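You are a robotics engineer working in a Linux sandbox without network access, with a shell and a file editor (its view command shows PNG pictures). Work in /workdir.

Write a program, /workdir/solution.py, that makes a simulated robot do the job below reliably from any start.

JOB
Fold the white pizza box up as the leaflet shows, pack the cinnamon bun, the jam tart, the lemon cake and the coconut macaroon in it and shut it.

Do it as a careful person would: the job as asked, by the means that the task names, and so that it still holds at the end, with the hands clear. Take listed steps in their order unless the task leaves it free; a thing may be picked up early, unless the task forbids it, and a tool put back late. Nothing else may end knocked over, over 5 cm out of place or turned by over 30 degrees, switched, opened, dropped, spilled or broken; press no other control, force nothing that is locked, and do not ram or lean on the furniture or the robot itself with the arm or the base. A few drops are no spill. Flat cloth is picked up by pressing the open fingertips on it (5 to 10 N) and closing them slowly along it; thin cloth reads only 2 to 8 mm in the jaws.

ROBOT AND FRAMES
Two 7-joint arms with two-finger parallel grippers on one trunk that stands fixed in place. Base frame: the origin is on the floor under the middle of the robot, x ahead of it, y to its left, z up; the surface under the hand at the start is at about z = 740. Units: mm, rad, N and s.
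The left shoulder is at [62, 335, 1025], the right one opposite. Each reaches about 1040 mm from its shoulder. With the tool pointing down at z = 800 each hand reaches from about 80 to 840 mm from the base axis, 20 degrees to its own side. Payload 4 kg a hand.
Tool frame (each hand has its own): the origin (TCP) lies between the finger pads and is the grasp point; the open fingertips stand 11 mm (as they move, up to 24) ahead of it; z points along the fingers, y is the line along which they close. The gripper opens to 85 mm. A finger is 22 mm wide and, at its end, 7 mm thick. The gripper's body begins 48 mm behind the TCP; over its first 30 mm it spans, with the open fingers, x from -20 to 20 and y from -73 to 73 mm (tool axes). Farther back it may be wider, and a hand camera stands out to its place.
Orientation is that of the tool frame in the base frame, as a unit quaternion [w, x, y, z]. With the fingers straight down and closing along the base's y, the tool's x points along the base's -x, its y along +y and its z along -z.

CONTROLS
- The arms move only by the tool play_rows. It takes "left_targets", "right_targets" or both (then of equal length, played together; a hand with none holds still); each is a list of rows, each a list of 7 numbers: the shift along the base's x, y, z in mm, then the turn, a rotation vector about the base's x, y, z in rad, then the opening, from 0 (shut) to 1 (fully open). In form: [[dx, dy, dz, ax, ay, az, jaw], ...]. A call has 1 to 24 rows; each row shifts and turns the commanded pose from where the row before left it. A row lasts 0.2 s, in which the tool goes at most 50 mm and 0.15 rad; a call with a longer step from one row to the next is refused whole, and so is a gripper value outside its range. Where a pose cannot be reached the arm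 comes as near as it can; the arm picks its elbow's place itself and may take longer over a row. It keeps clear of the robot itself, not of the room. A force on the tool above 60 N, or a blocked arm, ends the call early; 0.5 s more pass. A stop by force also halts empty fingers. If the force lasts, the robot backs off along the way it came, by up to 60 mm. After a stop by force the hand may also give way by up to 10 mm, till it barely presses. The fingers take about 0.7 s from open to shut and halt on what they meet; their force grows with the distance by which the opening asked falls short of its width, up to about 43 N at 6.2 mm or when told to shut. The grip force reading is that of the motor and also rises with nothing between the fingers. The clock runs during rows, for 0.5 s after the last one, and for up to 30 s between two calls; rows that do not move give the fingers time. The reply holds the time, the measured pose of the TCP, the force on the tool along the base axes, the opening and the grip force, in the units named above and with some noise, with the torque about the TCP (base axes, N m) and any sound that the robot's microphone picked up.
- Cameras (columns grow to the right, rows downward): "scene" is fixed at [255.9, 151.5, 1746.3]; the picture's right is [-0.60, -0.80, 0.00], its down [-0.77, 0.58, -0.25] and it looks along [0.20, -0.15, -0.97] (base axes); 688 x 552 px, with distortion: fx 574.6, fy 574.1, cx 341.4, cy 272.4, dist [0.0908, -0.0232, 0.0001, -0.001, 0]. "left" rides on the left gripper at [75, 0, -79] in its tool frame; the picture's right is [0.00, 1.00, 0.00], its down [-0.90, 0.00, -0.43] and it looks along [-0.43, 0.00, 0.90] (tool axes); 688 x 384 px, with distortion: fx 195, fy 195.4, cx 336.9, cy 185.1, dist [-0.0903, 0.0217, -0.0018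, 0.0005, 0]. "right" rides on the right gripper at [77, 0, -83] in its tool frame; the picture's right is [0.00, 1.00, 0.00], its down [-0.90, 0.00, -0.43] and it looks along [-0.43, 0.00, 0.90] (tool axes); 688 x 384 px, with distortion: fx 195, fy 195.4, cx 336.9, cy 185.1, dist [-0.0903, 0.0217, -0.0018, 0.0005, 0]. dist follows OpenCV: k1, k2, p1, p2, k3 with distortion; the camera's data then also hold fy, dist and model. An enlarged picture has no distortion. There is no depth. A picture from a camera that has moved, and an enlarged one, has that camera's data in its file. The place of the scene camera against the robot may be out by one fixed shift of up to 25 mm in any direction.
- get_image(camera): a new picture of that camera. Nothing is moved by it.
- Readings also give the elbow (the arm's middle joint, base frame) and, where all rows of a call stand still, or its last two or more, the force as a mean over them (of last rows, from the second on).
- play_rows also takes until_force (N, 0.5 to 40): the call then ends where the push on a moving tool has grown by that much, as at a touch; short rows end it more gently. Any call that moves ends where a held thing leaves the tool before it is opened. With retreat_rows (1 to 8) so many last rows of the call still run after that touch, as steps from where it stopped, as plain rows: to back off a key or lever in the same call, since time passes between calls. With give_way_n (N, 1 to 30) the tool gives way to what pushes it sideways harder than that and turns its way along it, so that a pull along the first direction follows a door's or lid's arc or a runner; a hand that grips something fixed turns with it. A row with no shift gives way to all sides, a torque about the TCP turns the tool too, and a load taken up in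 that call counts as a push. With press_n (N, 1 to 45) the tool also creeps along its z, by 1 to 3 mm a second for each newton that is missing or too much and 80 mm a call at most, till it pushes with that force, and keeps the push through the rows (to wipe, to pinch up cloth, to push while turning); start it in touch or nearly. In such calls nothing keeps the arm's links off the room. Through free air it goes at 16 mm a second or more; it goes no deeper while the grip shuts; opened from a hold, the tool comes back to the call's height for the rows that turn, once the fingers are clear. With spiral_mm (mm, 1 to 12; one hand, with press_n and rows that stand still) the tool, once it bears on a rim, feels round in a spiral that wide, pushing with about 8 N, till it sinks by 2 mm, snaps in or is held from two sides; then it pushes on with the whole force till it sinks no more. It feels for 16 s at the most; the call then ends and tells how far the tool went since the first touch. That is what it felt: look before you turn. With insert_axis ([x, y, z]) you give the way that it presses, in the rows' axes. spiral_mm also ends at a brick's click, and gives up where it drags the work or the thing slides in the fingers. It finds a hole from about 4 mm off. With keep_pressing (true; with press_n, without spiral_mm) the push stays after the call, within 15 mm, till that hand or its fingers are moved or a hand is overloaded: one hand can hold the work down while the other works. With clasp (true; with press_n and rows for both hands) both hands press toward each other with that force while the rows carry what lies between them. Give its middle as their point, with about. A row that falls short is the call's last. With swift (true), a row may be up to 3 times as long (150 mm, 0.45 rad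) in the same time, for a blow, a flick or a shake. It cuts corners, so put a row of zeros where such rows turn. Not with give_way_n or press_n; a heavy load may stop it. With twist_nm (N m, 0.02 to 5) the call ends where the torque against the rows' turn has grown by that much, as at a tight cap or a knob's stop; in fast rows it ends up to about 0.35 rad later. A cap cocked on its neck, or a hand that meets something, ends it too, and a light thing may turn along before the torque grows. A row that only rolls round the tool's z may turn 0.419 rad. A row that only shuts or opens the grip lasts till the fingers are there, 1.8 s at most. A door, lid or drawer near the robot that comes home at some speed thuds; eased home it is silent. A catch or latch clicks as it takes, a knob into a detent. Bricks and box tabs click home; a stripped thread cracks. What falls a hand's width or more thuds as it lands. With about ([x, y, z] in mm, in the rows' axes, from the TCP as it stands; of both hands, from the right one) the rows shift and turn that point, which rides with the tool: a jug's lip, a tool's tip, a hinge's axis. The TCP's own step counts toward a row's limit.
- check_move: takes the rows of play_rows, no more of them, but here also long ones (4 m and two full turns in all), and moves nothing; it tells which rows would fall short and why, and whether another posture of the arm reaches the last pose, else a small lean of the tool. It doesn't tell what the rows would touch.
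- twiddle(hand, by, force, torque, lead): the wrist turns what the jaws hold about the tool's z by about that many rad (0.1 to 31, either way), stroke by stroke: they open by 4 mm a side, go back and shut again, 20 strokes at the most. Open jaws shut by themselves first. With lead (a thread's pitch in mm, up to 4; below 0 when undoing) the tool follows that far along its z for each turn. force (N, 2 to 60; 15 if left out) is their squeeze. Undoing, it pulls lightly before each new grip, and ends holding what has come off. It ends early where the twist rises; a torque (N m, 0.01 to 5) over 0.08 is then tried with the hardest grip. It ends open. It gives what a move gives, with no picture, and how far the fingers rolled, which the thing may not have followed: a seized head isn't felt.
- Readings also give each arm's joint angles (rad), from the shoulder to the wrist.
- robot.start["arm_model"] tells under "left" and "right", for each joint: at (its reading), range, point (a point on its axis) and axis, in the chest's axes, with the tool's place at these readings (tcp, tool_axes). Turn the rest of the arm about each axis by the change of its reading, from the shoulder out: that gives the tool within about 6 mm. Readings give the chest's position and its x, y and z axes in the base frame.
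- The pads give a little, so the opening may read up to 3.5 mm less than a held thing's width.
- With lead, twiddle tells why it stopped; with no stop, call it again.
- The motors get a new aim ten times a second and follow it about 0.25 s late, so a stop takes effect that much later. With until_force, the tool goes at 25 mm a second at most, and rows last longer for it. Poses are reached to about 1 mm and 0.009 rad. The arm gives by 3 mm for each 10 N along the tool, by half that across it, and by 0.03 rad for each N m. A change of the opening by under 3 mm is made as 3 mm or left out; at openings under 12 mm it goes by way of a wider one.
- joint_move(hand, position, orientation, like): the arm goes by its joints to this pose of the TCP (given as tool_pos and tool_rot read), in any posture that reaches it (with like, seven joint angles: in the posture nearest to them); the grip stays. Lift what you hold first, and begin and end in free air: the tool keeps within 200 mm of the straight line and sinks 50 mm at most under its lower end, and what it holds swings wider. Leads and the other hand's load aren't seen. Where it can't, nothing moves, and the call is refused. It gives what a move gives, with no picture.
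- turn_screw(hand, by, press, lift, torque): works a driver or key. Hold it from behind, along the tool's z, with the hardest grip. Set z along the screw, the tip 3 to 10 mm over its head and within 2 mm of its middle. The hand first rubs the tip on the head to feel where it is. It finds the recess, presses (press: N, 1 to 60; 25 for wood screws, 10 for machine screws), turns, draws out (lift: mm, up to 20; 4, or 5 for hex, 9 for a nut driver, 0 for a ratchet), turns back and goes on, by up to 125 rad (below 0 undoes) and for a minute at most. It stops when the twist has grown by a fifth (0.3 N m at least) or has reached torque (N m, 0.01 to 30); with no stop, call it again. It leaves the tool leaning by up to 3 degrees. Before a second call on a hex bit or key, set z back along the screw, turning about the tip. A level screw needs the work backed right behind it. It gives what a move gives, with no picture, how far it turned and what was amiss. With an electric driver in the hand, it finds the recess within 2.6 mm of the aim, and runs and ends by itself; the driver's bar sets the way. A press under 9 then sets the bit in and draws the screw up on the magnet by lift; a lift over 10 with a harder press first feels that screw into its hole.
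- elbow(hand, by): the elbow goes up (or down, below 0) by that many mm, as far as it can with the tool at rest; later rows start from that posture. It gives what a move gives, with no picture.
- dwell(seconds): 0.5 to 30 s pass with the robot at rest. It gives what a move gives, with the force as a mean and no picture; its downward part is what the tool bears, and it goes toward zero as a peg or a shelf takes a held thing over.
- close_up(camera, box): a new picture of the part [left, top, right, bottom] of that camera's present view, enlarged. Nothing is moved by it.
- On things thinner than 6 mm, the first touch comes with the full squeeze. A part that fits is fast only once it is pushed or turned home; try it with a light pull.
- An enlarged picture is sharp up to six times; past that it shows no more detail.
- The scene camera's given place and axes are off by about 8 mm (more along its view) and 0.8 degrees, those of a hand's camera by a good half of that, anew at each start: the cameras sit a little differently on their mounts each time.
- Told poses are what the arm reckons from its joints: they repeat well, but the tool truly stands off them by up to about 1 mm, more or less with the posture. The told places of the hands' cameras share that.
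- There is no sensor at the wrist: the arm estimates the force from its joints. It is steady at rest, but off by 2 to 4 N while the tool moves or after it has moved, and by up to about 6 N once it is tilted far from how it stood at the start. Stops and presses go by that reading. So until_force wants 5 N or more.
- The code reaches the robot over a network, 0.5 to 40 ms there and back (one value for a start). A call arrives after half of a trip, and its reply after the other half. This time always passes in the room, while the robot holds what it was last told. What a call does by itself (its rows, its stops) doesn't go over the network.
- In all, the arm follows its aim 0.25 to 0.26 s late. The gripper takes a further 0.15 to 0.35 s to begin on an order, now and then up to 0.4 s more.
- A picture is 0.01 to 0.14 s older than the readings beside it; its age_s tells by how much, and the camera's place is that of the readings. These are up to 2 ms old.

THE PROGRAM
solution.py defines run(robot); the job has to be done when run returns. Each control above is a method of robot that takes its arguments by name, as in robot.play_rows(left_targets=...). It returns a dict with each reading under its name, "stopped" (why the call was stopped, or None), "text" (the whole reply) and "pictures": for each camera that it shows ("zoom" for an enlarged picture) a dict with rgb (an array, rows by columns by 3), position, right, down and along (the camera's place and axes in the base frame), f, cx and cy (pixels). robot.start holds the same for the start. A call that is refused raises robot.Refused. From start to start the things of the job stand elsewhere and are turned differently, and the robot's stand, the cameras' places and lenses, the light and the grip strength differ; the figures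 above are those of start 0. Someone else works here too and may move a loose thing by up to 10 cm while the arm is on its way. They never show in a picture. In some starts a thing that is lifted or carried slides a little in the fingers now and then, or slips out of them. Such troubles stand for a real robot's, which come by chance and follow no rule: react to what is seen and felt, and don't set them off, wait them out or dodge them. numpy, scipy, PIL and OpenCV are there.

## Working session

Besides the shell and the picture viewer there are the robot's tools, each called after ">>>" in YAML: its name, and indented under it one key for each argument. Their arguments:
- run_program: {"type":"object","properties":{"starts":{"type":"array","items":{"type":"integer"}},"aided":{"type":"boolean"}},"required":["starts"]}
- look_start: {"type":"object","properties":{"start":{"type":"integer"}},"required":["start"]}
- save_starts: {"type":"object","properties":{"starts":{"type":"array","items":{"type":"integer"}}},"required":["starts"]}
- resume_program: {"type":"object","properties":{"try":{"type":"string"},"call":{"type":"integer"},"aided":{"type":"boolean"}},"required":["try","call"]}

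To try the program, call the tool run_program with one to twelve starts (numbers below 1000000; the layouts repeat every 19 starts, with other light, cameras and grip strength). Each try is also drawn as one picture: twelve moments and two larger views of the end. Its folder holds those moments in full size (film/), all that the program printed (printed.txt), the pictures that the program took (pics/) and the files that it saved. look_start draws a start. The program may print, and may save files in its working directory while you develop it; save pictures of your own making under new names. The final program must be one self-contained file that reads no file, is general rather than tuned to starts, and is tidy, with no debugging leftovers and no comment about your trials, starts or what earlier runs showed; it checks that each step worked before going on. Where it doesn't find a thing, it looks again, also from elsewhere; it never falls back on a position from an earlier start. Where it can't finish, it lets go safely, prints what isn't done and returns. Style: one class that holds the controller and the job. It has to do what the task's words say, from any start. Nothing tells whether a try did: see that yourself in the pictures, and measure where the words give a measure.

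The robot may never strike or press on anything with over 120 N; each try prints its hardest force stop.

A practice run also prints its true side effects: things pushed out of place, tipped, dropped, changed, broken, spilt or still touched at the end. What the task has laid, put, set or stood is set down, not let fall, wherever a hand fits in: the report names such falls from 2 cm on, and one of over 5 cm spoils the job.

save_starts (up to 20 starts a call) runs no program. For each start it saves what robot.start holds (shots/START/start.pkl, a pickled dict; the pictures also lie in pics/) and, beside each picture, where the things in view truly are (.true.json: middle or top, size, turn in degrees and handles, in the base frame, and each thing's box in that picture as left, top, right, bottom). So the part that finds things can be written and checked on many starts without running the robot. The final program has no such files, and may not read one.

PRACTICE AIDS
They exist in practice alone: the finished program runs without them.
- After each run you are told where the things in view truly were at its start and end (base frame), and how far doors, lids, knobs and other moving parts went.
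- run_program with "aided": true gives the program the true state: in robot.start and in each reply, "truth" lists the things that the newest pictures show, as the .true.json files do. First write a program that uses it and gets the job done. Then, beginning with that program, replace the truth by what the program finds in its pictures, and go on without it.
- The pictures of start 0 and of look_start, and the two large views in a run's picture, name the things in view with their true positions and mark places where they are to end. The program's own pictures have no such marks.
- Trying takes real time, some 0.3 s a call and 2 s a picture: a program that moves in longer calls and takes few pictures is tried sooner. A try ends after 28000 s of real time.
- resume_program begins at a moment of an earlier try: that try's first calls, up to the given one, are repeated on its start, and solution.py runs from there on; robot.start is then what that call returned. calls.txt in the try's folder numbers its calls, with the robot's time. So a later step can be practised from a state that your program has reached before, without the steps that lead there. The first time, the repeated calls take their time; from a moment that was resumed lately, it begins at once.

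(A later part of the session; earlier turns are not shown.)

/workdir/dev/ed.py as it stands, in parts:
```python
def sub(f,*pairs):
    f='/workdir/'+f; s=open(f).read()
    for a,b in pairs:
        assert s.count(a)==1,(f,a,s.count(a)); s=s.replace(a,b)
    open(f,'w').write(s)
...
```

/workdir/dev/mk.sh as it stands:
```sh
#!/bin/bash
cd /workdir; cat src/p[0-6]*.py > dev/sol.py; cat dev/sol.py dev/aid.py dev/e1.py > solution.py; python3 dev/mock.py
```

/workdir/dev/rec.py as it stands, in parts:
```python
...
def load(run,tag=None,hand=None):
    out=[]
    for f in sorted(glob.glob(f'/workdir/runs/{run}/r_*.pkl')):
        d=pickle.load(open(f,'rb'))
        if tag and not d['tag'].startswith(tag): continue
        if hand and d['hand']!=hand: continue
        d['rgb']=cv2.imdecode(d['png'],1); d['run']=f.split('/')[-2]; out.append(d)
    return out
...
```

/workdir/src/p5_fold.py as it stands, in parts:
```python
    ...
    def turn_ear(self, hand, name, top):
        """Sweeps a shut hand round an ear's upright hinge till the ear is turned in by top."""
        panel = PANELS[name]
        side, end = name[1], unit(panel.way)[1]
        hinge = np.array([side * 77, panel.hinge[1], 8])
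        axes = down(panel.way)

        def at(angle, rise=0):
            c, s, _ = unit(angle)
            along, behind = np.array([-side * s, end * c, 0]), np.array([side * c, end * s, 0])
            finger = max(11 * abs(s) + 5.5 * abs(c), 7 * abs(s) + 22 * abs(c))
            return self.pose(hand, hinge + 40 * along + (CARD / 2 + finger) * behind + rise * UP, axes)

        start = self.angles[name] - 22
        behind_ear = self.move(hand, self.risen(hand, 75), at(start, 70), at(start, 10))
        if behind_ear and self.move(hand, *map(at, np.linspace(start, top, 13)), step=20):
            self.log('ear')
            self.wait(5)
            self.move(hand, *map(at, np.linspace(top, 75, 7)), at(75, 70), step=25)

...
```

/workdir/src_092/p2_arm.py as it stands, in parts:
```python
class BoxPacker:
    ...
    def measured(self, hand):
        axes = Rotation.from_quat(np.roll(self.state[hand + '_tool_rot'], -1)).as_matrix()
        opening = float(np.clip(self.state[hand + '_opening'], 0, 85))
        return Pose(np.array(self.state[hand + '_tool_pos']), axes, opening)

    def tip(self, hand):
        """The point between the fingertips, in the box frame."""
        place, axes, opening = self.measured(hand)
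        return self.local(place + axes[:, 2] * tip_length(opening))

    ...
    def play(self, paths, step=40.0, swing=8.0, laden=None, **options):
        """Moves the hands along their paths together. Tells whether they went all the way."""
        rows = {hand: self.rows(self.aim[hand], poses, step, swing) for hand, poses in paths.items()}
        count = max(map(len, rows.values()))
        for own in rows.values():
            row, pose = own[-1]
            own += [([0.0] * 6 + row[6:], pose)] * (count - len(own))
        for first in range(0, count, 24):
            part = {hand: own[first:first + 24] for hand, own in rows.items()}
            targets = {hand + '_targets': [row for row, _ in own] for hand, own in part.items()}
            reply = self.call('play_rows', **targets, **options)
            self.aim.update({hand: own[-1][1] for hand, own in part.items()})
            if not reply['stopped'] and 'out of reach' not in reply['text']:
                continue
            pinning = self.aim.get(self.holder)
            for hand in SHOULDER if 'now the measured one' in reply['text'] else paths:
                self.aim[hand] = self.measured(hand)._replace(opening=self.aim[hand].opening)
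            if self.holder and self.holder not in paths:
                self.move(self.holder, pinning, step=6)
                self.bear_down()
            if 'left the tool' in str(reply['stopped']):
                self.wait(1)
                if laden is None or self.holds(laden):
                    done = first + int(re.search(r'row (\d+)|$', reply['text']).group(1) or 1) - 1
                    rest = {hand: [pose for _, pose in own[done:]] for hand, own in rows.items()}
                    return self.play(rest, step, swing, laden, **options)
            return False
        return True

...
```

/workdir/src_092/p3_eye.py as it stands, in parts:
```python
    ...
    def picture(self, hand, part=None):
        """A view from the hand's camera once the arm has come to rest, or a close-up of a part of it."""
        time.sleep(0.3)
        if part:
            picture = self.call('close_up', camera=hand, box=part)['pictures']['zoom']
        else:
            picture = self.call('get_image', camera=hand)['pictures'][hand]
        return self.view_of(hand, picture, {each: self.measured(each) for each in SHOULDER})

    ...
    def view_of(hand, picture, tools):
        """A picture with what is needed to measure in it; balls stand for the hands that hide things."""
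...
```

>>> resume_program:
  try: "093_start4022"
  call: 179
  aided: true

```text
start 4022: the program ran to its end; ended at 328 s after 14 calls; force stops 0; side effects: cake box is still touched; cake box right back ear is still touched; picture: runs/099_start4022/film.png
truly, at the start (base frame, mm): white pizza box middle [550.0, -164.0, 741.0], turned -172.0 degrees; cinnamon bun middle [370.0, 208.0, 759.0], turned -26.0 degrees; white pizza box inside top [551.0, -165.0, 743.0], turned -172.0 degrees; jam tart middle [445.0, 171.0, 759.0], turned 54.0 degrees; lemon cake middle [407.0, 283.0, 760.0], turned 134.0 degrees; coconut macaroon middle [483.0, 246.0, 761.0], turned -146.0 degrees; small cake board middle [426.0, 227.0, 744.0], turned 154.0 degrees; white pizza box right side middle [450.0, -178.0, 741.0], turned to -0.0 degrees (shut 90.0, open 0.0); white pizza box front wall middle [535.0, -59.0, 741.0], turned to -0.0 degrees (shut 90.0, open 0.0); white pizza box wall top middle [531.0, -31.0, 741.0], turned to -0.0 degrees (shut 90.0, open 0.0); white pizza box right front ear middle [435.0, -72.0, 741.0], turned to -0.0 degrees (shut 90.0, open 0.0); white pizza box left side middle [650.0, -149.0, 741.0], turned to -0.0 degrees (shut 90.0, open 0.0); white pizza box back wall middle [565.0, -269.0, 741.0], turned to -0.0 degrees (shut 90.0, open 0.0); white pizza box inner wall middle [527.0, -4.0, 741.0], turned to 0.0 degrees (shut 90.0, open 0.0); white pizza box right back ear middle [465.0, -283.0, 741.0], turned to 0.0 degrees (shut 90.0, open 0.0); white pizza box left front ear middle [635.0, -43.0, 741.0], turned to -0.0 degrees (shut 90.0, open 0.0)
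truly, at the end (base frame, mm): white pizza box middle [512.0, -87.0, 741.0], turned -166.0 degrees; cinnamon bun middle [370.0, 208.0, 759.0], turned -26.0 degrees; white pizza box inside top [512.0, -89.0, 743.0], turned -166.0 degrees; jam tart middle [445.0, 171.0, 759.0], turned 54.0 degrees; lemon cake middle [407.0, 283.0, 760.0], turned 134.0 degrees; white pizza box right back ear middle [459.0, -154.0, 766.0], turned to 162.1 degrees (shut 90.0, open 0.0); white pizza box right side middle [438.0, -106.0, 766.0], turned to 91.8 degrees (shut 90.0, open 0.0); white pizza box front wall middle [486.0, 16.0, 742.0], turned to 0.8 degrees (shut 90.0, open 0.0); white pizza box back wall middle [537.0, -191.0, 741.0], turned to 0.0 degrees (shut 90.0, open 0.0); white pizza box left side middle [584.0, -70.0, 766.0], turned to 93.8 degrees (shut 90.0, open 0.0); white pizza box wall top middle [479.0, 43.0, 742.0], turned to -0.0 degrees (shut 90.0, open 0.0); white pizza box left front ear middle [579.0, 32.0, 767.0], turned to -40.9 degrees (shut 90.0, open 0.0); white pizza box right front ear middle [395.0, -13.0, 767.0], turned to -42.2 degrees (shut 90.0, open 0.0); white pizza box inner wall middle [473.0, 69.0, 743.0], turned to -0.0 degrees (shut 90.0, open 0.0); white pizza box left back ear middle [625.0, -161.0, 767.0], turned to -40.7 degrees (shut 90.0, open 0.0); white pizza box lid middle [561.0, -289.0, 741.0], turned to -0.0 degrees (shut 90.0, open 0.0)
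truly, parts that move: white pizza box right side turns from 90 (shut) to 0 (open) degrees: -0 at the start, -0 to 106.2 on the way, 91.8 at the end; white pizza box front wall turns from 90 (shut) to 0 (open) degrees: -0 at the start, -0 to 0.9 on the way, 0.8 at the end; white pizza box wall top turns from 90 (shut) to 0 (open) degrees: -0 at the start, -0 to -0 on the way, -0 at the end; white pizza box right front ear turns from 90 (shut) to 0 (open) degrees: -0 at the start, -42.3 to -0 on the way, -42.2 at the end; white pizza box left side turns from 90 (shut) to 0 (open) degrees: -0 at the start, -0 to 94.2 on the way, 93.8 at the end; white pizza box back wall turns from 90 (shut) to 0 (open) degrees: -0 at the start, -2.2 to -0 on the way, 0 at the end; white pizza box inner wall turns from 90 (shut) to 0 (open) degrees: 0 at the start, 0 to 0 on the way, -0 at the end; white pizza box right back ear turns from 90 (shut) to 0 (open) degrees: 0 at the start, -42.3 to 162.1 on the way, 162.1 at the end
b [512.0, -88.0, 741.0] -166.0 0 {'BW': 0.0, 'LID': -0.0, 'nS': 95.0, 'nBE': -0.2, 'fS': 93.8} tip [114.1 101.9  15.6] P [ 1.1 -2.7  0.1] hold [  0.1 -30.2   6.7] [  0.9  -0.7 -28.5]
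('slow', True) [512.0, -88.0, 741.0] -166.0 0 {'BW': 0.0, 'LID': -0.0, 'nS': 92.1, 'nBE': 90.2, 'fS': 93.8, 'fBE': -40.7} tip [36.7 91.5  8.3] P [ 0.8 -4.3 -0.9] hold [  0.  -30.3   6.7] [  0.7  -0.5 -28.4]
end [512.0, -87.0, 741.0] -166.0 0 {'BW': 0.0, 'LID': -0.0, 'nS': 91.8, 'nBE': 162.1, 'fS': 93.8, 'fBE': -40.7} tip [45.8 43.1  8.9] P [ 3.1 -2.4 -2. ] hold [  0.  -30.3   6.7] [  0.7  -0.8 -28.4]
```

```bash
cd /workdir && cp dev/final_092.py solution.py
```

```text
(no output)
```

```bash
cd /workdir && cat runs/093_start4022/pics/194_right.json | head -c 600; echo; python3 - <<'E'
import json,glob,numpy as np,pickle
np.set_printoptions(precision=1,suppress=True,linewidth=200)
def zs(d,h):
    o=[]
    for f in sorted(glob.glob(d+f'/pics/*_{h}.json')):
        j=json.load(open(f))
        if 'position' not in j: j=list(j.values())[0]
        if abs(j['along'][2]+0.9)<0.012: o.append(f"{f.split('/')[-1][:3]}:{j['position'][2]-740:.1f}")
    return ' '.join(o)
for d in('runs/093_start4022','runs/093_start4021'): print(d,zs(d,'right'))
print('aim - measured at free-air looks, aided logged runs')
for d in sorted(glob.glob('runs/09[01]_*')):
    E={'left':[],'right':[]}
    for f in sorted(glob.glob(d+'/r_*.pkl')):
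        r=pickle.load(open(f,'rb')); h=r['hand']; s=r['self']
        if s['holder']==h or 'inspect' not in r['tag']: continue
        E[h].append(r['tools'][h][0]-s['aim'][h][0])
    print(d[-4:],*[f"{h[0]} z {np.min(np.array(e)[:,2]):.1f}..{np.max(np.array(e)[:,2]):.1f} xy<{np.max(np.linalg.norm(np.array(e)[:,:2],axis=1)):.1f}" for h,e in E.items()])
E
```

```text
{"position": [483.1, -266.1, 975.6], "right": [-1.0, 0.0032, -0.0027], "down": [0.0017, 0.9016, 0.4327], "along": [0.0038, 0.4326, -0.9016], "f": 195.0, "cx": 336.9, "cy": 185.1, "fy": 195.4, "dist": [-0.0903, 0.0217, -0.0018, 0.0005, 0], "model": "radial", "age_s": 0.052}
runs/093_start4022 000:370.8 007:373.1 011:373.3 015:257.3 017:277.6 019:167.7 022:188.0 024:258.3 048:237.8 067:158.4 078:237.5 089:236.7 107:237.4 111:237.4 124:133.0 128:236.3 141:129.9 144:235.5 163:158.4 173:235.6 183:235.7 194:235.6 210:235.0 226:234.4 232:237.6 240:237.7 243:237.6 251:238.0 259:237.9 376:237.5 392:154.2 418:238.0 421:238.0 437:153.8 446:236.0 449:236.6 462:130.5 465:235.7 477:129.7 480:235.1 496:149.1 505:234.8 508:234.6 524:314.4 532:354.8
runs/093_start4021 000:338.5 007:373.4 011:373.2 015:257.9 017:277.8 020:167.0 022:188.6 025:257.9 048:238.1 067:160.0 078:238.8 088:238.3 107:237.6 111:237.4 130:159.9 140:238.0 151:237.5 162:237.5 170:237.6 174:236.7 182:237.0 297:236.7 313:152.9 340:236.3 343:235.9 358:153.0 368:236.9 371:236.5 387:151.2 396:235.4 399:235.4 415:316.7 423:356.2
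aim - measured at free-air looks, aided logged runs
3002 l z -1.4..0.9 xy<2.1 r z -3.4..0.6 xy<4.9
3003 l z -1.6..0.8 xy<2.9 r z -3.3..1.9 xy<1.8
3004 l z -2.1..-0.5 xy<1.6 r z -2.9..1.2 xy<1.7
3005 l z -1.3..0.6 xy<3.1 r z -2.5..1.3 xy<2.5
3006 l z -1.3..0.9 xy<1.1 r z -3.3..0.9 xy<2.8
3007 l z -3.2..0.6 xy<2.2 r z -2.5..0.4 xy<3.2
3008 l z -1.3..0.3 xy<2.6 r z -1.4..3.2 xy<1.9
3009 l z -2.1..0.4 xy<1.2 r z -2.4..0.8 xy<2.8
3010 l z -3.9..0.4 xy<4.3 r z -2.9..1.1 xy<1.6
3011 l z -2.4..0.5 xy<3.8 r z -3.9..0.5 xy<4.0
3012 l z -1.9..-0.3 xy<3.3 r z -1.9..1.5 xy<4.0
3013 l z -2.3..1.2 xy<1.1 r z -3.0..1.1 xy<3.5
3014 l z -2.7..0.1 xy<2.6 r z -4.5..1.7 xy<3.2
3015 l z -0.8..0.7 xy<2.3 r z -3.0..1.0 xy<2.6
3016 l z -1.7..0.1 xy<1.9 r z -2.6..1.1 xy<2.8
3017 l z -4.1..-0.0 xy<1.4 r z -3.8..-0.3 xy<3.4
3018 l z -0.9..0.7 xy<3.1 r z -2.8..0.7 xy<2.4
3019 l z -2.1..-0.1 xy<3.8 r z -1.7..0.9 xy<1.8
3020 l z -2.6..1.2 xy<1.9 r z -4.5..-1.6 xy<3.4
```

```bash
cd /workdir && python3 - <<'E'
import json,glob,numpy as np,pickle
np.set_printoptions(precision=1,suppress=True,linewidth=200)
for d,H in(('runs/09[01]_start3020','right'),('runs/09[01]_start3002','right'),('runs/09[01]_start3010','left')):
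    d=glob.glob(d)[0]; print(d,H); o=[]
    for f in sorted(glob.glob(d+'/r_*.pkl')):
        r=pickle.load(open(f,'rb')); h=r['hand']; s=r['self']
        if s['holder']==h or h!=H or 'zoomed' in r['tag']: continue
        t=[x for x in r['tag'].split('/') if x not in('look','picture')]
        e=r['tools'][h][0]-s['aim'][h][0]
        o.append(f"{r['n']} {'/'.join(x[:8] for x in t[-2:])} {e[0]:.1f},{e[1]:.1f},{e[2]:.1f}")
    print(' | '.join(o))
    print(''.join(l[:150]+'\n' for l in open(d+'/log.txt') if l.startswith('   !') and 'pick' not in l and 'lower' not in l)[:900])
E
```

```text
runs/091_start3020 right
5 _run_cod/survey 0.1,0.1,0.1 | 8 _run_cod/survey 0.3,-0.4,-0.2 | 22 survey/calibrat 0.1,0.8,-0.6 | 24 survey/calibrat 1.2,1.1,0.2 | 26 survey/calibrat 1.1,1.2,-0.1 | 28 survey/calibrat 1.4,0.3,-0.4 | 30 survey/calibrat 1.3,0.2,0.3 | 32 stand_up/hold 1.5,0.8,-0.5 | 75 stand_up/hold 2.2,0.4,-0.9 | 128 fold_ear/hold 1.9,0.3,-1.5 | 161 fold_ear/inspect 1.2,-0.4,-1.6 | 168 fold_ear/inspect 1.3,0.5,-1.8 | 171 fold_ear/inspect 1.5,-0.1,-2.2 | 178 fold_ear/inspect 1.1,-0.7,-1.7 | 181 take_end/inspect 1.9,0.8,-1.9 | 198 take_end/lift_edg 1.9,0.5,-2.4 | 211 raise_fr/inspect 0.9,0.0,-2.5 | 220 crease_i/inspect 1.4,0.6,-3.5 | 243 fold_fro/inspect 2.5,0.3,-3.3 | 250 slide_bo/inspect 2.0,-0.2,-2.0 | 252 take_end/hold 1.7,0.0,-2.4 | 278 hoist_li/hold 1.9,-1.2,-1.7 | 290 fold_bac/hold 2.0,-0.6,-2.9 | 361 hoist_li/hold 1.8,-1.5,-3.8 | 497 shut/inspect 1.8,-1.1,-4.5 | 513 shut/inspect 2.5,-2.4,-3.8
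   ! 236 play_rows ['run', 'stages', 'fold_front', 'press_tabs'] ['heard: click, click']


runs/090_start3002 right
5 _run_cod/survey 0.3,-0.2,0.4 | 8 _run_cod/survey 0.1,-0.3,0.1 | 11 survey/calibrat 0.6,-0.5,1.0 | 13 survey/calibrat 0.8,0.5,0.2 | 15 survey/calibrat -0.0,-0.1,1.1 | 17 survey/calibrat -0.1,-0.6,1.3 | 19 survey/calibrat -0.5,-0.5,0.9 | 38 stand_up/inspect -1.7,-1.3,0.5 | 54 stand_up/lift_edg -0.8,-0.3,-0.0 | 63 stand_up/inspect -1.2,-0.2,-1.0 | 71 slide_bo/inspect -0.7,-0.8,-0.0 | 86 stand_up/inspect -0.7,-1.0,0.2 | 89 stand_up/inspect -1.6,-0.9,-0.0 | 106 stand_up/lift_edg -1.9,-0.4,-0.5 | 115 stand_up/inspect -1.4,-0.0,0.6 | 124 stand_up/inspect -2.5,-0.1,-1.8 | 134 fold_ear/inspect -1.4,-0.5,0.2 | 141 fold_ear/inspect -1.9,0.1,-0.8 | 144 fold_ear/inspect -1.7,-0.6,-0.4 | 151 fold_ear/inspect -1.7,-0.8,-1.5 | 158 fold_ear/inspect -2.3,-0.9,-0.7 | 162 fold_ear/hold -1.8,-0.5,-0.3 | 270 take_end/inspect -2.5,-2.6,-1.0 | 285 take_end/lift_edg -1.5,-0.5,-0.7 | 310 fold_bac/inspect -2.4,-0.9,-2.9 | 314 stand_up/inspect -2.0,-0.7,-2.3 | 329 stand_up/lift_edg -2.0,-1.8,-2.5 | 338 stand_up/inspect -2.6,-2.1,-2.5 | 341 stand_up/inspect -2.7,-2.4,-3.0 | 357 stand_up/lift_edg -3.5,-2.6,-3.4 | 366 stand_up/inspect -2.4,-2.7,-2.7 | 369 take_end/inspect -2.8,-2.9,-3.0 | 384 fold_lid/inspect -2.1,-2.6,-3.2 | 391 fold_lid/inspect -2.5,-4.2,-3.4
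   ! 248 play_rows ['run', 'stages', 'fold_front', 'press_tabs'] ['heard: click, click']


runs/090_start3010 left
4 _run_cod/survey 0.3,0.1,0.1 | 7 _run_cod/survey 0.1,0.4,-0.3 | 22 survey/calibrat -0.9,-1.5,0.2 | 24 survey/calibrat -1.3,-1.5,0.0 | 26 survey/calibrat -1.1,-1.0,-0.6 | 28 survey/calibrat 0.1,-1.0,-0.2 | 30 survey/calibrat -0.8,-0.4,-0.8 | 32 stand_up/hold -0.0,0.1,0.4 | 121 stand_up/hold -0.8,-2.6,-0.2 | 175 fold_ear/hold -1.2,-2.4,-1.5 | 214 fold_ear/inspect -2.0,-2.2,-1.3 | 221 fold_ear/inspect -1.6,-1.4,-1.6 | 224 fold_ear/inspect -1.9,-2.2,-1.0 | 231 fold_ear/inspect -1.4,-1.6,-1.6 | 237 square_s/inspect -1.4,-2.1,-3.9 | 240 take_end/inspect -1.7,-2.4,-2.7 | 256 take_end/lift_edg -2.2,-3.4,-1.9 | 269 raise_fr/inspect -2.2,-3.7,-2.7 | 278 crease_i/inspect -2.4,-2.5,-2.6 | 308 fold_fro/inspect 0.2,-0.4,0.1 | 315 slide_bo/inspect 0.5,0.6,0.4 | 318 take_end/hold 0.3,-0.4,0.9 | 345 hoist_li/hold 0.3,-0.1,1.8 | 357 fold_bac/hold 1.8,-1.2,1.9 | 443 hoist_li/hold 0.6,0.3,0.5 | 465 find_pas/look_dow 0.7,-1.1,0.4 | 468 pinpoint/look_dow 1.2,-1.5,0.3 | 471 pack/pick 1.1,-1.4,0.9 | 485 pack/set_down 0.4,0.6,-0.8 | 491 pinpoint/look_dow -0.0,0.0,0.2 | 494 find_pas/look_dow -0.6,-0.1,0.1 | 497 pinpoint/look_dow -0.2,0.2,-1.4 | 500 pack/pick 0.5,-0.2,-0.3 | 512 pack/set_down -0.9,-0.3,-0.2 | 518 pinpoint/look_dow 0.0,0.5,0.5 | 521 find_pas/look_dow 0.3,0.2,-0.1 | 524 pinpoint/look_dow -0.3,-0.3,-0.0 | 527 pack/pick -0.1,-0.4,-0.4 | 539 pack/set_down -0.4,0.5,-0.7 | 545 pinpoint/look_dow 0.9,-0.0,0.5 | 548 find_pas/look_dow 1.1,1.0,0.7 | 551 pinpoint/look_dow 2.2,0.4,-0.1 | 554 pack/pick 1.4,1.0,-0.2 | 566 pack/set_down 0.1,-0.5,-0.4 | 572 pinpoint/look_dow -0.2,-1.1,-0.7 | 576 shut/inspect -0.0,-0.6,-0.1 | 592 shut/inspect -0.8,-0.4,-0.0
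   ! 286 play_rows ['stages', 'fold_front', 'roll_inner'] ['stopped in row 2 (left hand): the held thing left the tool; the commanded pose is now the 
   ! 287 play_rows ['roll_inner'] ['stopped in row 4 (left hand): the held thing left the tool; the commanded pose is now the measured one']

   ! 301 play_rows ['run', 'stages', 'fold_front', 'press_tabs'] ['heard: click, click']
```

```bash
cd /workdir && python3 - <<'E'
import glob,numpy as np,pickle,re,sys
from scipy.spatial.transform import Rotation as R
np.set_printoptions(precision=1,suppress=True,linewidth=200)
for d in sorted(glob.glob('runs/09[01]_*')):
    A=[];last={}
    for f in sorted(glob.glob(d+'/r_*.pkl')):
        r=pickle.load(open(f,'rb')); h=r['hand']; s=r['self']
        if s['holder']==h: continue
        A.append(np.degrees(R.from_matrix(r['tools'][h][1]@s['aim'][h][1].T).magnitude()))
    aft=s['aft']; e=r['tools'][aft][0]-s['aim'][aft][0]
    print(d[-4:],f'rot max {max(A):.1f} | aft z drift at end {e[2]:.1f} lid+back {r["tang"]["lid"]+r["tang"]["back"]:.1f}')
sys.path.insert(0,'dev')
from ed import sub
sub('src/p3_eye.py',('''        return self.view_of(hand, picture, {each''','''        if hand != self.holder:
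            self.anchor(hand)
        return self.view_of(hand, picture, {each'''))
sub('src/p2_arm.py',('''                self.aim[hand] = self.measured(hand)._replace(opening=self.aim[hand].opening)
''','''                self.anchor(hand)
'''),('''    def tip(self, hand):''','''    def anchor(self, hand):
        """Counts a hand's next rows from where it is measured, so that small errors of the steps don't add up."""
        self.aim[hand] = self.measured(hand)._replace(opening=self.aim[hand].opening)

    def tip(self, hand):'''))
sub('src/p5_fold.py',("panel.hinge[1], 8])","panel.hinge[1], 9])"))
E
cat dev/lg.py
```

```text
3002 rot max 0.5 | aft z drift at end 0.3 lid+back 180.1
3003 rot max 0.6 | aft z drift at end 1.0 lid+back 180.6
3004 rot max 0.5 | aft z drift at end -2.9 lid+back 182.4
3005 rot max 0.6 | aft z drift at end 0.0 lid+back 179.6
3006 rot max 0.5 | aft z drift at end -1.1 lid+back 180.9
3007 rot max 0.5 | aft z drift at end 0.9 lid+back 179.3
3008 rot max 0.6 | aft z drift at end -0.8 lid+back 180.2
3009 rot max 0.6 | aft z drift at end 0.9 lid+back 179.0
3010 rot max 0.5 | aft z drift at end 0.6 lid+back 178.7
3011 rot max 0.6 | aft z drift at end 1.0 lid+back 179.0
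3012 rot max 0.5 | aft z drift at end -1.7 lid+back 180.5
3013 rot max 0.6 | aft z drift at end 1.0 lid+back 178.9
3014 rot max 0.7 | aft z drift at end 0.8 lid+back 178.3
3015 rot max 0.6 | aft z drift at end 0.3 lid+back 179.8
3016 rot max 0.7 | aft z drift at end 1.2 lid+back 179.4
3017 rot max 0.6 | aft z drift at end 0.9 lid+back 178.9
3018 rot max 0.6 | aft z drift at end -0.1 lid+back 178.7
3019 rot max 0.5 | aft z drift at end -2.4 lid+back 181.2
3020 rot max 0.6 | aft z drift at end 1.2 lid+back 178.2
import sys,glob,re
a=sys.argv[1:]; runs=sorted(glob.glob('/workdir/runs/*')); n=runs[-1].split('/')[-1][:3]
if a and a[0].startswith('@'): n=a.pop(0)[1:]
pat=a[0] if a else '.'
for d in glob.glob(f'/workdir/runs/{n}'+('' if 'start' in n else '*')):
    print('#####',d.split('/')[-1]); on=len(a)<2
    for l in open(d+'/log.txt'):
        if l.startswith('==') and len(a)>1: on=bool(re.search(a[1],l))
        if on and re.search(pat,l): print(re.sub(r'\[ +','[',re.sub(' +',' ',l.rstrip())).replace('. ',' ').replace(' ]',']'))
```

```bash
cd /workdir && python3 - <<'E'
import sys
sys.path.insert(0,'dev')
from ed import sub
sub('src/p2_arm.py',('''don't add up."""
        self.aim[hand] = self.measured(hand)._replace(opening=self.aim[hand].opening)
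''','''don't add up."""
        self.aim[hand] = self.aim[hand]._replace(place=self.measured(hand).place)
'''),('''                self.anchor(hand)
''','''                self.aim[hand] = self.measured(hand)._replace(opening=self.aim[hand].opening)
'''),("Counts a hand's next rows from where it is measured, so that small errors of the steps","Counts a free hand's next rows from where it is measured, so that the rows' small errors"))
E
python3 dev/fin.py && diff dev/final_092.py dev/final.py; bash dev/mk.sh | tail -3
```

```text
1470 lines
231a232,235
>     def anchor(self, hand):
>         """Counts a free hand's next rows from where it is measured, so that the rows' small errors don't add up."""
>         self.aim[hand] = self.aim[hand]._replace(place=self.measured(hand).place)
> 
359a364,365
>         if hand != self.holder:
>             self.anchor(hand)
817c823
<         hinge = np.array([side * 77, panel.hinge[1], 8])
---
>         hinge = np.array([side * 77, panel.hinge[1], 9])
real 47 sim 982.8000000000013 719 169
```

>>> run_program:
  starts: [4022,3017,3005,4023,4027,3010]
  aided: true

```text
start 4022: the program ran to its end; ended at 967 s after 542 calls; force stops 0; side effects: none; picture: runs/100_start4022/film.png
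truly, at the start (base frame, mm): white pizza box middle [550.0, -164.0, 741.0], turned -172.0 degrees; cinnamon bun middle [370.0, 208.0, 759.0], turned -26.0 degrees; white pizza box inside top [551.0, -165.0, 743.0], turned -172.0 degrees; jam tart middle [445.0, 171.0, 759.0], turned 54.0 degrees; lemon cake middle [407.0, 283.0, 760.0], turned 134.0 degrees; coconut macaroon middle [483.0, 246.0, 761.0], turned -146.0 degrees; small cake board middle [426.0, 227.0, 744.0], turned 154.0 degrees; white pizza box right side middle [450.0, -178.0, 741.0], turned to -0.0 degrees (shut 90.0, open 0.0); white pizza box front wall middle [535.0, -59.0, 741.0], turned to -0.0 degrees (shut 90.0, open 0.0); white pizza box wall top middle [531.0, -31.0, 741.0], turned to -0.0 degrees (shut 90.0, open 0.0); white pizza box right front ear middle [435.0, -72.0, 741.0], turned to -0.0 degrees (shut 90.0, open 0.0); white pizza box left side middle [650.0, -149.0, 741.0], turned to -0.0 degrees (shut 90.0, open 0.0); white pizza box back wall middle [565.0, -269.0, 741.0], turned to -0.0 degrees (shut 90.0, open 0.0); white pizza box inner wall middle [527.0, -4.0, 741.0], turned to 0.0 degrees (shut 90.0, open 0.0); white pizza box right back ear middle [465.0, -283.0, 741.0], turned to 0.0 degrees (shut 90.0, open 0.0); white pizza box left front ear middle [635.0, -43.0, 741.0], turned to -0.0 degrees (shut 90.0, open 0.0)
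truly, at the end (base frame, mm): white pizza box middle [488.0, 0.0, 741.0], turned -179.0 degrees; cinnamon bun middle [518.0, -30.0, 753.0], turned -28.0 degrees; white pizza box inside top [488.0, -1.0, 743.0], turned -179.0 degrees; jam tart middle [460.0, 26.0, 753.0], turned 54.0 degrees; lemon cake middle [459.0, -31.0, 754.0], turned 132.0 degrees; coconut macaroon middle [514.0, 27.0, 755.0], turned -148.0 degrees; small cake board middle [426.0, 227.0, 744.0], turned 154.0 degrees
truly, parts that move: white pizza box right side turns from 90 (shut) to 0 (open) degrees: -0 at the start, -0 to 160.7 on the way, 90.2 at the end; white pizza box front wall turns from 90 (shut) to 0 (open) degrees: -0 at the start, -0 to 91 on the way, 89.5 at the end; white pizza box wall top turns from 90 (shut) to 0 (open) degrees: -0 at the start, -0.8 to 98.2 on the way, 82.2 at the end; white pizza box right front ear turns from 90 (shut) to 0 (open) degrees: -0 at the start, -77.9 to 147.7 on the way, 89.6 at the end; white pizza box left side turns from 90 (shut) to 0 (open) degrees: -0 at the start, -0 to 159.7 on the way, 90.1 at the end; white pizza box back wall turns from 90 (shut) to 0 (open) degrees: -0 at the start, -0.1 to 90.5 on the way, 87.5 at the end; white pizza box inner wall turns from 90 (shut) to 0 (open) degrees: 0 at the start, -1.5 to 101.7 on the way, 96.9 at the end; white pizza box right back ear turns from 90 (shut) to 0 (open) degrees: 0 at the start, -77.9 to 162.1 on the way, 90.6 at the end

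start 3017: the program ran to its end; ended at 1175 s after 692 calls; force stops 0; side effects: none; picture: runs/100_start3017/film.png
truly, at the start (base frame, mm): white pizza box middle [619.0, -294.0, 742.0], turned -160.0 degrees; cinnamon bun middle [533.0, -10.0, 759.0], turned 90.0 degrees; white pizza box inside top [619.0, -295.0, 743.0], turned -160.0 degrees; jam tart middle [533.0, 74.0, 759.0], turned 170.0 degrees; lemon cake middle [449.0, -11.0, 760.0], turned -110.0 degrees; coconut macaroon middle [449.0, 73.0, 761.0], turned -30.0 degrees; white pizza box right front ear middle [487.0, -227.0, 742.0], turned to -0.0 degrees (shut 90.0, open 0.0); white pizza box right side middle [524.0, -328.0, 742.0], turned to 0.0 degrees (shut 90.0, open 0.0); white pizza box front wall middle [583.0, -194.0, 742.0], turned to -0.0 degrees (shut 90.0, open 0.0); small cake board middle [491.0, 31.0, 744.0], turned -90.0 degrees; white pizza box wall top middle [573.0, -167.0, 742.0], turned to 0.0 degrees (shut 90.0, open 0.0); white pizza box inner wall middle [564.0, -141.0, 742.0], turned to 0.0 degrees (shut 90.0, open 0.0); white pizza box right back ear middle [560.0, -427.0, 742.0], turned to 0.0 degrees (shut 90.0, open 0.0); white pizza box back wall middle [655.0, -393.0, 742.0], turned to 0.2 degrees (shut 90.0, open 0.0); white pizza box left front ear middle [677.0, -158.0, 742.0], turned to -0.0 degrees (shut 90.0, open 0.0); white pizza box left side middle [714.0, -259.0, 742.0], turned to 0.0 degrees (shut 90.0, open 0.0)
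truly, at the end (base frame, mm): white pizza box middle [474.0, -197.0, 741.0], turned -172.0 degrees; cinnamon bun middle [504.0, -224.0, 753.0], turned 90.0 degrees; white pizza box inside top [474.0, -198.0, 743.0], turned -172.0 degrees; jam tart middle [442.0, -176.0, 753.0], turned 171.0 degrees; lemon cake middle [450.0, -231.0, 754.0], turned -111.0 degrees; coconut macaroon middle [500.0, -166.0, 755.0], turned -28.0 degrees; white pizza box right back ear middle [436.0, -279.0, 766.0], turned to 93.8 degrees (shut 90.0, open 0.0); white pizza box back wall middle [486.0, -278.0, 766.0], turned to 87.8 degrees (shut 90.0, open 0.0); white pizza box left back ear middle [533.0, -265.0, 766.0], turned to 93.8 degrees (shut 90.0, open 0.0); white pizza box lid middle [475.0, -203.0, 792.0], turned to 91.1 degrees (shut 90.0, open 0.0); white pizza box right lid wing middle [404.0, -210.0, 773.0], turned to 92.7 degrees (shut 90.0, open 0.0); white pizza box right side middle [399.0, -207.0, 766.0], turned to 90.4 degrees (shut 90.0, open 0.0); white pizza box left lid wing middle [545.0, -190.0, 773.0], turned to 93.2 degrees (shut 90.0, open 0.0); white pizza box left side middle [550.0, -186.0, 766.0], turned to 90.3 degrees (shut 90.0, open 0.0); white pizza box wall top middle [463.0, -119.0, 791.0], turned to 82.4 degrees (shut 90.0, open 0.0); white pizza box lid flap middle [464.0, -127.0, 773.0], turned to 88.5 degrees (shut 90.0, open 0.0)
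truly, parts that move: white pizza box right front ear turns from 90 (shut) to 0 (open) degrees: -0 at the start, -76 to 145.2 on the way, 89.6 at the end; white pizza box right side turns from 90 (shut) to 0 (open) degrees: 0 at the start, 0 to 160.1 on the way, 90.4 at the end; white pizza box front wall turns from 90 (shut) to 0 (open) degrees: -0 at the start, -0 to 90.9 on the way, 89.5 at the end; white pizza box wall top turns from 90 (shut) to 0 (open) degrees: 0 at the start, 0 to 98.6 on the way, 82.4 at the end; white pizza box inner wall turns from 90 (shut) to 0 (open) degrees: 0 at the start, -3.6 to 103.2 on the way, 96.7 at the end; white pizza box right back ear turns from 90 (shut) to 0 (open) degrees: 0 at the start, -76 to 163.2 on the way, 93.8 at the end; white pizza box back wall turns from 90 (shut) to 0 (open) degrees: 0.2 at the start, -0.4 to 90.7 on the way, 87.8 at the end; white pizza box left front ear turns from 90 (shut) to 0 (open) degrees: -0 at the start, -74.4 to 143.9 on the way, 89.6 at the end

start 3005: the program ran to its end; ended at 961 s after 535 calls; force stops 0; side effects: none; picture: runs/100_start3005/film.png
truly, at the start (base frame, mm): white pizza box middle [499.0, -278.0, 741.0], turned 177.0 degrees; cinnamon bun middle [423.0, 219.0, 759.0], turned -113.0 degrees; white pizza box inside top [499.0, -279.0, 743.0], turned 177.0 degrees; jam tart middle [391.0, 142.0, 759.0], turned -33.0 degrees; lemon cake middle [501.0, 186.0, 760.0], turned 47.0 degrees; coconut macaroon middle [468.0, 109.0, 761.0], turned 127.0 degrees; white pizza box left side middle [600.0, -283.0, 741.0], turned to -0.0 degrees (shut 90.0, open 0.0); pizza box leaflet middle [730.0, -207.0, 873.0], turned -94.0 degrees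; white pizza box front wall middle [505.0, -172.0, 742.0], turned to 0.0 degrees (shut 90.0, open 0.0); white pizza box left front ear middle [606.0, -176.0, 741.0], turned to -0.0 degrees (shut 90.0, open 0.0); white pizza box wall top middle [506.0, -144.0, 742.0], turned to -0.0 degrees (shut 90.0, open 0.0); small cake board middle [446.0, 164.0, 744.0], turned 67.0 degrees; white pizza box right side middle [398.0, -272.0, 741.0], turned to 0.0 degrees (shut 90.0, open 0.0); white pizza box back wall middle [493.0, -384.0, 742.0], turned to 0.3 degrees (shut 90.0, open 0.0); white pizza box inner wall middle [508.0, -116.0, 742.0], turned to -0.0 degrees (shut 90.0, open 0.0); white pizza box left back ear middle [594.0, -389.0, 741.0], turned to -0.0 degrees (shut 90.0, open 0.0)
truly, at the end (base frame, mm): white pizza box middle [387.0, -251.0, 741.0], turned -169.0 degrees; cinnamon bun middle [420.0, -278.0, 753.0], turned -110.0 degrees; white pizza box inside top [388.0, -253.0, 743.0], turned -169.0 degrees; jam tart middle [354.0, -232.0, 753.0], turned -32.0 degrees; lemon cake middle [366.0, -286.0, 754.0], turned 46.0 degrees; coconut macaroon middle [411.0, -221.0, 755.0], turned 129.0 degrees; white pizza box back wall middle [403.0, -332.0, 766.0], turned to 87.5 degrees (shut 90.0, open 0.0); white pizza box right back ear middle [354.0, -336.0, 766.0], turned to 91.5 degrees (shut 90.0, open 0.0); white pizza box left back ear middle [450.0, -318.0, 766.0], turned to 91.4 degrees (shut 90.0, open 0.0); white pizza box lid middle [389.0, -258.0, 792.0], turned to 91.0 degrees (shut 90.0, open 0.0); white pizza box right lid wing middle [318.0, -268.0, 774.0], turned to 93.5 degrees (shut 90.0, open 0.0); white pizza box right side middle [312.0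, -265.0, 766.0], turned to 90.4 degrees (shut 90.0, open 0.0); white pizza box left lid wing middle [458.0, -241.0, 774.0], turned to 92.6 degrees (shut 90.0, open 0.0); white pizza box left side middle [462.0, -237.0, 766.0], turned to 90.2 degrees (shut 90.0, open 0.0); white pizza box wall top middle [373.0, -174.0, 791.0], turned to 89.1 degrees (shut 90.0, open 0.0); white pizza box lid flap middle [374.0, -182.0, 774.0], turned to 88.4 degrees (shut 90.0, open 0.0)
truly, parts that move: white pizza box left side turns from 90 (shut) to 0 (open) degrees: -0 at the start, -0 to 159.2 on the way, 90.2 at the end; white pizza box front wall turns from 90 (shut) to 0 (open) degrees: 0 at the start, 0 to 91.2 on the way, 89.4 at the end; white pizza box left front ear turns from 90 (shut) to 0 (open) degrees: -0 at the start, -73.2 to 148.2 on the way, 89.6 at the end; white pizza box wall top turns from 90 (shut) to 0 (open) degrees: -0 at the start, -3.5 to 98.2 on the way, 89.1 at the end; white pizza box right side turns from 90 (shut) to 0 (open) degrees: 0 at the start, 0 to 160.5 on the way, 90.4 at the end; white pizza box back wall turns from 90 (shut) to 0 (open) degrees: 0.3 at the start, -0.2 to 90.6 on the way, 87.5 at the end; white pizza box inner wall turns from 90 (shut) to 0 (open) degrees: -0 at the start, -0 to 109.1 on the way, 90.1 at the end; white pizza box left back ear turns from 90 (shut) to 0 (open) degrees: -0 at the start, -73.1 to 160.1 on the way, 91.4 at the end

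start 4023: the program ran to its end; ended at 983 s after 539 calls; force stops 0; side effects: none; picture: runs/100_start4023/film.png
truly, at the start (base frame, mm): white pizza box middle [611.0, -271.0, 741.0], turned -155.0 degrees; cinnamon bun middle [538.0, 165.0, 759.0], turned -165.0 degrees; white pizza box inside top [612.0, -272.0, 743.0], turned -155.0 degrees; jam tart middle [457.0, 144.0, 759.0], turned -85.0 degrees; lemon cake middle [560.0, 83.0, 760.0], turned -5.0 degrees; coconut macaroon middle [478.0, 62.0, 761.0], turned 75.0 degrees; small cake board middle [508.0, 114.0, 744.0], turned 15.0 degrees; white pizza box right front ear middle [474.0, -217.0, 742.0], turned to 0.0 degrees (shut 90.0, open 0.0); white pizza box right side middle [520.0, -314.0, 741.0], turned to 0.0 degrees (shut 90.0, open 0.0); white pizza box front wall middle [566.0, -175.0, 742.0], turned to 0.0 degrees (shut 90.0, open 0.0); white pizza box wall top middle [554.0, -150.0, 742.0], turned to 0.0 degrees (shut 90.0, open 0.0); white pizza box inner wall middle [542.0, -125.0, 742.0], turned to 0.0 degrees (shut 90.0, open 0.0); white pizza box right back ear middle [566.0, -410.0, 741.0], turned to 0.0 degrees (shut 90.0, open 0.0); white pizza box back wall middle [657.0, -367.0, 742.0], turned to 0.1 degrees (shut 90.0, open 0.0); white pizza box left front ear middle [656.0, -130.0, 741.0], turned to -0.0 degrees (shut 90.0, open 0.0); white pizza box left side middle [703.0, -227.0, 741.0], turned to 0.0 degrees (shut 90.0, open 0.0)
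truly, at the end (base frame, mm): white pizza box middle [532.0, -109.0, 741.0], turned -176.0 degrees; cinnamon bun middle [562.0, -137.0, 753.0], turned -165.0 degrees; white pizza box inside top [532.0, -111.0, 743.0], turned -176.0 degrees; jam tart middle [502.0, -86.0, 753.0], turned -85.0 degrees; lemon cake middle [507.0, -141.0, 754.0], turned -5.0 degrees; coconut macaroon middle [558.0, -80.0, 755.0], turned 74.0 degrees; white pizza box right back ear middle [489.0, -191.0, 766.0], turned to 90.3 degrees (shut 90.0, open 0.0); white pizza box back wall middle [538.0, -191.0, 766.0], turned to 87.4 degrees (shut 90.0, open 0.0); white pizza box left back ear middle [587.0, -183.0, 766.0], turned to 90.1 degrees (shut 90.0, open 0.0); white pizza box right lid wing middle [461.0, -118.0, 773.0], turned to 92.1 degrees (shut 90.0, open 0.0)
truly, parts that move: white pizza box right front ear turns from 90 (shut) to 0 (open) degrees: 0 at the start, -75.8 to 144.7 on the way, 89.6 at the end; white pizza box right side turns from 90 (shut) to 0 (open) degrees: 0 at the start, 0 to 160 on the way, 90.1 at the end; white pizza box front wall turns from 90 (shut) to 0 (open) degrees: 0 at the start, 0 to 90.9 on the way, 89.4 at the end; white pizza box wall top turns from 90 (shut) to 0 (open) degrees: 0 at the start, -1.2 to 98.3 on the way, 91.9 at the end; white pizza box inner wall turns from 90 (shut) to 0 (open) degrees: 0 at the start, 0 to 109.1 on the way, 87.3 at the end; white pizza box right back ear turns from 90 (shut) to 0 (open) degrees: 0 at the start, -75.8 to 158.5 on the way, 90.3 at the end; white pizza box back wall turns from 90 (shut) to 0 (open) degrees: 0.1 at the start, -0.7 to 90.5 on the way, 87.4 at the end; white pizza box left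 front ear turns from 90 (shut) to 0 (open) degrees: -0 at the start, -72.5 to 145.9 on the way, 89.6 at the end

start 4027: the program ran to its end; ended at 958 s after 518 calls; force stops 0; side effects: none; picture: runs/100_start4027/film.png
truly, at the start (base frame, mm): white pizza box middle [382.0, -202.0, 741.0], turned 11.0 degrees; cinnamon bun middle [509.0, 250.0, 759.0], turned 133.0 degrees; white pizza box inside top [382.0, -201.0, 743.0], turned 11.0 degrees; jam tart middle [452.0, 312.0, 759.0], turned -147.0 degrees; lemon cake middle [448.0, 193.0, 760.0], turned -67.0 degrees; coconut macaroon middle [390.0, 254.0, 761.0], turned 13.0 degrees; white pizza box right back ear middle [461.0, -79.0, 741.0], turned to 0.0 degrees (shut 90.0, open 0.0); white pizza box back wall middle [362.0, -98.0, 741.0], turned to -0.0 degrees (shut 90.0, open 0.0); white pizza box right side middle [481.0, -183.0, 741.0], turned to -0.0 degrees (shut 90.0, open 0.0); white pizza box right lid wing middle [431.0, 22.0, 741.0], turned to 0.0 degrees (shut 90.0, open 0.0); white pizza box lid middle [342.0, 1.0, 741.0], turned to 0.0 degrees (shut 90.0, open 0.0); white pizza box left back ear middle [263.0, -118.0, 741.0], turned to 0.0 degrees (shut 90.0, open 0.0); white pizza box right front ear middle [502.0, -288.0, 741.0], turned to -0.0 degrees (shut 90.0, open 0.0); white pizza box left side middle [283.0, -222.0, 741.0], turned to -0.0 degrees (shut 90.0, open 0.0); small cake board middle [450.0, 252.0, 744.0], turned -47.0 degrees; white pizza box front wall middle [403.0, -307.0, 741.0], turned to -0.0 degrees (shut 90.0, open 0.0)
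truly, at the end (base frame, mm): white pizza box middle [418.0, -220.0, 741.0], turned -2.0 degrees; cinnamon bun middle [446.0, -192.0, 753.0], turned 133.0 degrees; white pizza box inside top [418.0, -219.0, 743.0], turned -2.0 degrees; jam tart middle [391.0, -245.0, 753.0], turned -145.0 degrees; lemon cake middle [390.0, -190.0, 754.0], turned -66.0 degrees; coconut macaroon middle [444.0, -248.0, 755.0], turned 12.0 degrees; white pizza box wall top middle [415.0, -299.0, 791.0], turned to 81.8 degrees (shut 90.0, open 0.0); white pizza box front wall middle [415.0, -302.0, 766.0], turned to 89.5 degrees (shut 90.0, open 0.0); white pizza box lid flap middle [416.0, -290.0, 774.0], turned to 88.0 degrees (shut 90.0, open 0.0); white pizza box inner wall middle [415.0, -295.0, 767.0], turned to 97.3 degrees (shut 90.0, open 0.0); white pizza box lid middle [418.0, -213.0, 792.0], turned to 91.4 degrees (shut 90.0, open 0.0); small cake board middle [450.0, 252.0, 744.0], turned -47.0 degrees; white pizza box left lid wing middle [347.0, -215.0, 773.0], turned to 93.4 degrees (shut 90.0, open 0.0); white pizza box left side middle [341.0, -218.0, 766.0], turned to 90.0 degrees (shut 90.0, open 0.0); white pizza box right lid wing middle [489.0, -219.0, 773.0], turned to 92.9 degrees (shut 90.0, open 0.0); white pizza box right side middle [494.0, -223.0, 766.0], turned to 90.0 degrees (shut 90.0, open 0.0)
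truly, parts that move: white pizza box right back ear turns from 90 (shut) to 0 (open) degrees: 0 at the start, -70.6 to 158.7 on the way, 90.2 at the end; white pizza box back wall turns from 90 (shut) to 0 (open) degrees: -0 at the start, -0.4 to 90.6 on the way, 87.4 at the end; white pizza box right side turns from 90 (shut) to 0 (open) degrees: -0 at the start, -0 to 158.5 on the way, 90 at the end; white pizza box right lid wing turns from 90 (shut) to 0 (open) degrees: 0 at the start, 0 to 159 on the way, 92.9 at the end; white pizza box lid turns from 90 (shut) to 0 (open) degrees: 0 at the start, -1.5 to 91.4 on the way, 91.4 at the end; white pizza box left back ear turns from 90 (shut) to 0 (open) degrees: 0 at the start, -74.2 to 159 on the way, 90.1 at the end; white pizza box right front ear turns from 90 (shut) to 0 (open) degrees: -0 at the start, -70.6 to 145.8 on the way, 89.6 at the end; white pizza box left side turns from 90 (shut) to 0 (open) degrees: -0 at the start, -0 to 159.6 on the way, 90 at the end

start 3010: the program ran to its end; ended at 1164 s after 676 calls; force stops 0; side effects: none; picture: runs/100_start3010/film.png
truly, at the start (base frame, mm): white pizza box middle [619.0, -272.0, 741.0], turned 158.0 degrees; cinnamon bun middle [530.0, 26.0, 759.0], turned 48.0 degrees; white pizza box inside top [619.0, -274.0, 743.0], turned 158.0 degrees; jam tart middle [587.0, 88.0, 759.0], turned 128.0 degrees; lemon cake middle [468.0, 82.0, 760.0], turned -152.0 degrees; coconut macaroon middle [524.0, 144.0, 761.0], turned -72.0 degrees; white pizza box right side middle [525.0, -235.0, 741.0], turned to -0.0 degrees (shut 90.0, open 0.0); white pizza box right back ear middle [487.0, -333.0, 741.0], turned to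 0.0 degrees (shut 90.0, open 0.0); white pizza box right front ear middle [565.0, -135.0, 741.0], turned to -0.0 degrees (shut 90.0, open 0.0); small cake board middle [527.0, 85.0, 744.0], turned -132.0 degrees; white pizza box back wall middle [580.0, -371.0, 741.0], turned to -0.0 degrees (shut 90.0, open 0.0); white pizza box front wall middle [659.0, -173.0, 741.0], turned to -0.0 degrees (shut 90.0, open 0.0); white pizza box wall top middle [669.0, -147.0, 741.0], turned to -0.0 degrees (shut 90.0, open 0.0); white pizza box right lid wing middle [457.0, -434.0, 741.0], turned to 0.0 degrees (shut 90.0, open 0.0); white pizza box inner wall middle [679.0, -122.0, 741.0], turned to 0.0 degrees (shut 90.0, open 0.0); white pizza box lid middle [543.0, -465.0, 741.0], turned to 0.0 degrees (shut 90.0, open 0.0)
truly, at the end (base frame, mm): white pizza box middle [506.0, -149.0, 741.0], turned -170.0 degrees; cinnamon bun middle [539.0, -172.0, 753.0], turned 48.0 degrees; white pizza box inside top [506.0, -151.0, 743.0], turned -170.0 degrees; jam tart middle [474.0, -129.0, 753.0], turned 128.0 degrees; lemon cake middle [485.0, -183.0, 754.0], turned -152.0 degrees; coconut macaroon middle [529.0, -119.0, 755.0], turned -72.0 degrees; white pizza box right back ear middle [472.0, -235.0, 766.0], turned to 89.8 degrees (shut 90.0, open 0.0); white pizza box back wall middle [521.0, -231.0, 766.0], turned to 87.4 degrees (shut 90.0, open 0.0); white pizza box right lid wing middle [437.0, -165.0, 773.0], turned to 92.9 degrees (shut 90.0, open 0.0); white pizza box left back ear middle [568.0, -218.0, 766.0], turned to 89.9 degrees (shut 90.0, open 0.0); white pizza box right side middle [431.0, -163.0, 766.0], turned to 90.2 degrees (shut 90.0, open 0.0); white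 pizza box lid middle [507.0, -156.0, 792.0], turned to 91.7 degrees (shut 90.0, open 0.0)
truly, parts that move: white pizza box right side turns from 90 (shut) to 0 (open) degrees: -0 at the start, -0 to 160.1 on the way, 90.2 at the end; white pizza box right back ear turns from 90 (shut) to 0 (open) degrees: 0 at the start, -75.9 to 158.1 on the way, 89.8 at the end; white pizza box right front ear turns from 90 (shut) to 0 (open) degrees: -0 at the start, -75.9 to 146.7 on the way, 89.6 at the end; white pizza box back wall turns from 90 (shut) to 0 (open) degrees: -0 at the start, -0.6 to 90.5 on the way, 87.4 at the end; white pizza box front wall turns from 90 (shut) to 0 (open) degrees: -0 at the start, -0 to 90.9 on the way, 89.4 at the end; white pizza box wall top turns from 90 (shut) to 0 (open) degrees: -0 at the start, -0.9 to 98.1 on the way, 86.7 at the end; white pizza box right lid wing turns from 90 (shut) to 0 (open) degrees: 0 at the start, 0 to 159.1 on the way, 92.9 at the end; white pizza box inner wall turns from 90 (shut) to 0 (open) degrees: 0 at the start, -1.7 to 106.1 on the way, 92.4 at the end
```

```bash
cd /workdir && cp dev/final_092.py solution.py && cat > dev/drift.py <<'E'
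import glob,numpy as np,pickle,sys,re
for d in sorted(glob.glob(f'runs/{sys.argv[1]}_*')):
    E={'left':[],'right':[]}
    for f in sorted(glob.glob(d+'/r_*.pkl')): r=pickle.load(open(f,'rb'))
    L=open(d+'/log.txt').read()
    print(d[-4:],'lifts',L.count('see lift_edge'),'ears',L.count(' ear '),'squeezes',len(re.findall(r'\d+ clamp',L)),'BAD',L.count('BAD'),'FAILED' in L,f'lid+back {r["tang"]["lid"]+r["tang"]["back"]:.1f}',L.split('\n')[-2])
E
python3 dev/drift.py 100; python3 dev/drift.py '09[01]' | grep "3017\|3005\|3010"; grep -n "self.log" src/p6_job.py | head -20
```

```text
3005 lifts 6 ears 5 squeezes 0 BAD 0 False lid+back 179.8 real 2007 sim 960.8
3010 lifts 20 ears 4 squeezes 0 BAD 1 False lid+back 179.1 real 2201 sim 1163.8
3017 lifts 17 ears 6 squeezes 0 BAD 0 False lid+back 179.0 real 2521 sim 1175.0
4022 lifts 8 ears 4 squeezes 0 BAD 0 False lid+back 179.6 real 1884 sim 966.6
4023 lifts 6 ears 4 squeezes 0 BAD 0 False lid+back 178.7 real 2036 sim 982.9
4027 lifts 6 ears 4 squeezes 0 BAD 1 False lid+back 178.8 real 1719 sim 958.0
3005 lifts 6 ears 5 squeezes 0 BAD 0 False lid+back 179.6 real 1651 sim 957.6
3010 lifts 10 ears 5 squeezes 0 BAD 7 False lid+back 178.7 real 1503 sim 1008.2
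3017 lifts 16 ears 4 squeezes 0 BAD 1 False lid+back 178.9 real 2257 sim 1116.0
85:                self.log('squared')
109:                self.log('hoist', [hand])
134:            self.log('up', [self.fore])
136:            self.log('over', [self.fore])
139:            self.log('down', [self.fore])
159:        self.log('hook', [hand])
167:            self.log('roll', [hand])
169:        self.log('deep', [hand])
172:        self.log('squeezed', [hand])
181:            self.log('cage', [self.fore])
198:            self.log('press')
248:                self.log('hoist')
263:            self.log('flap')
299:            self.log('creased', [hand])
414:        self.log('touch', [hand])
420:        self.log('grip ' + pastry.name, [hand])
451:        self.log('placed', [hand])
502:            self.log('push')
506:            self.log('tuck')
508:            self.log('in')
```

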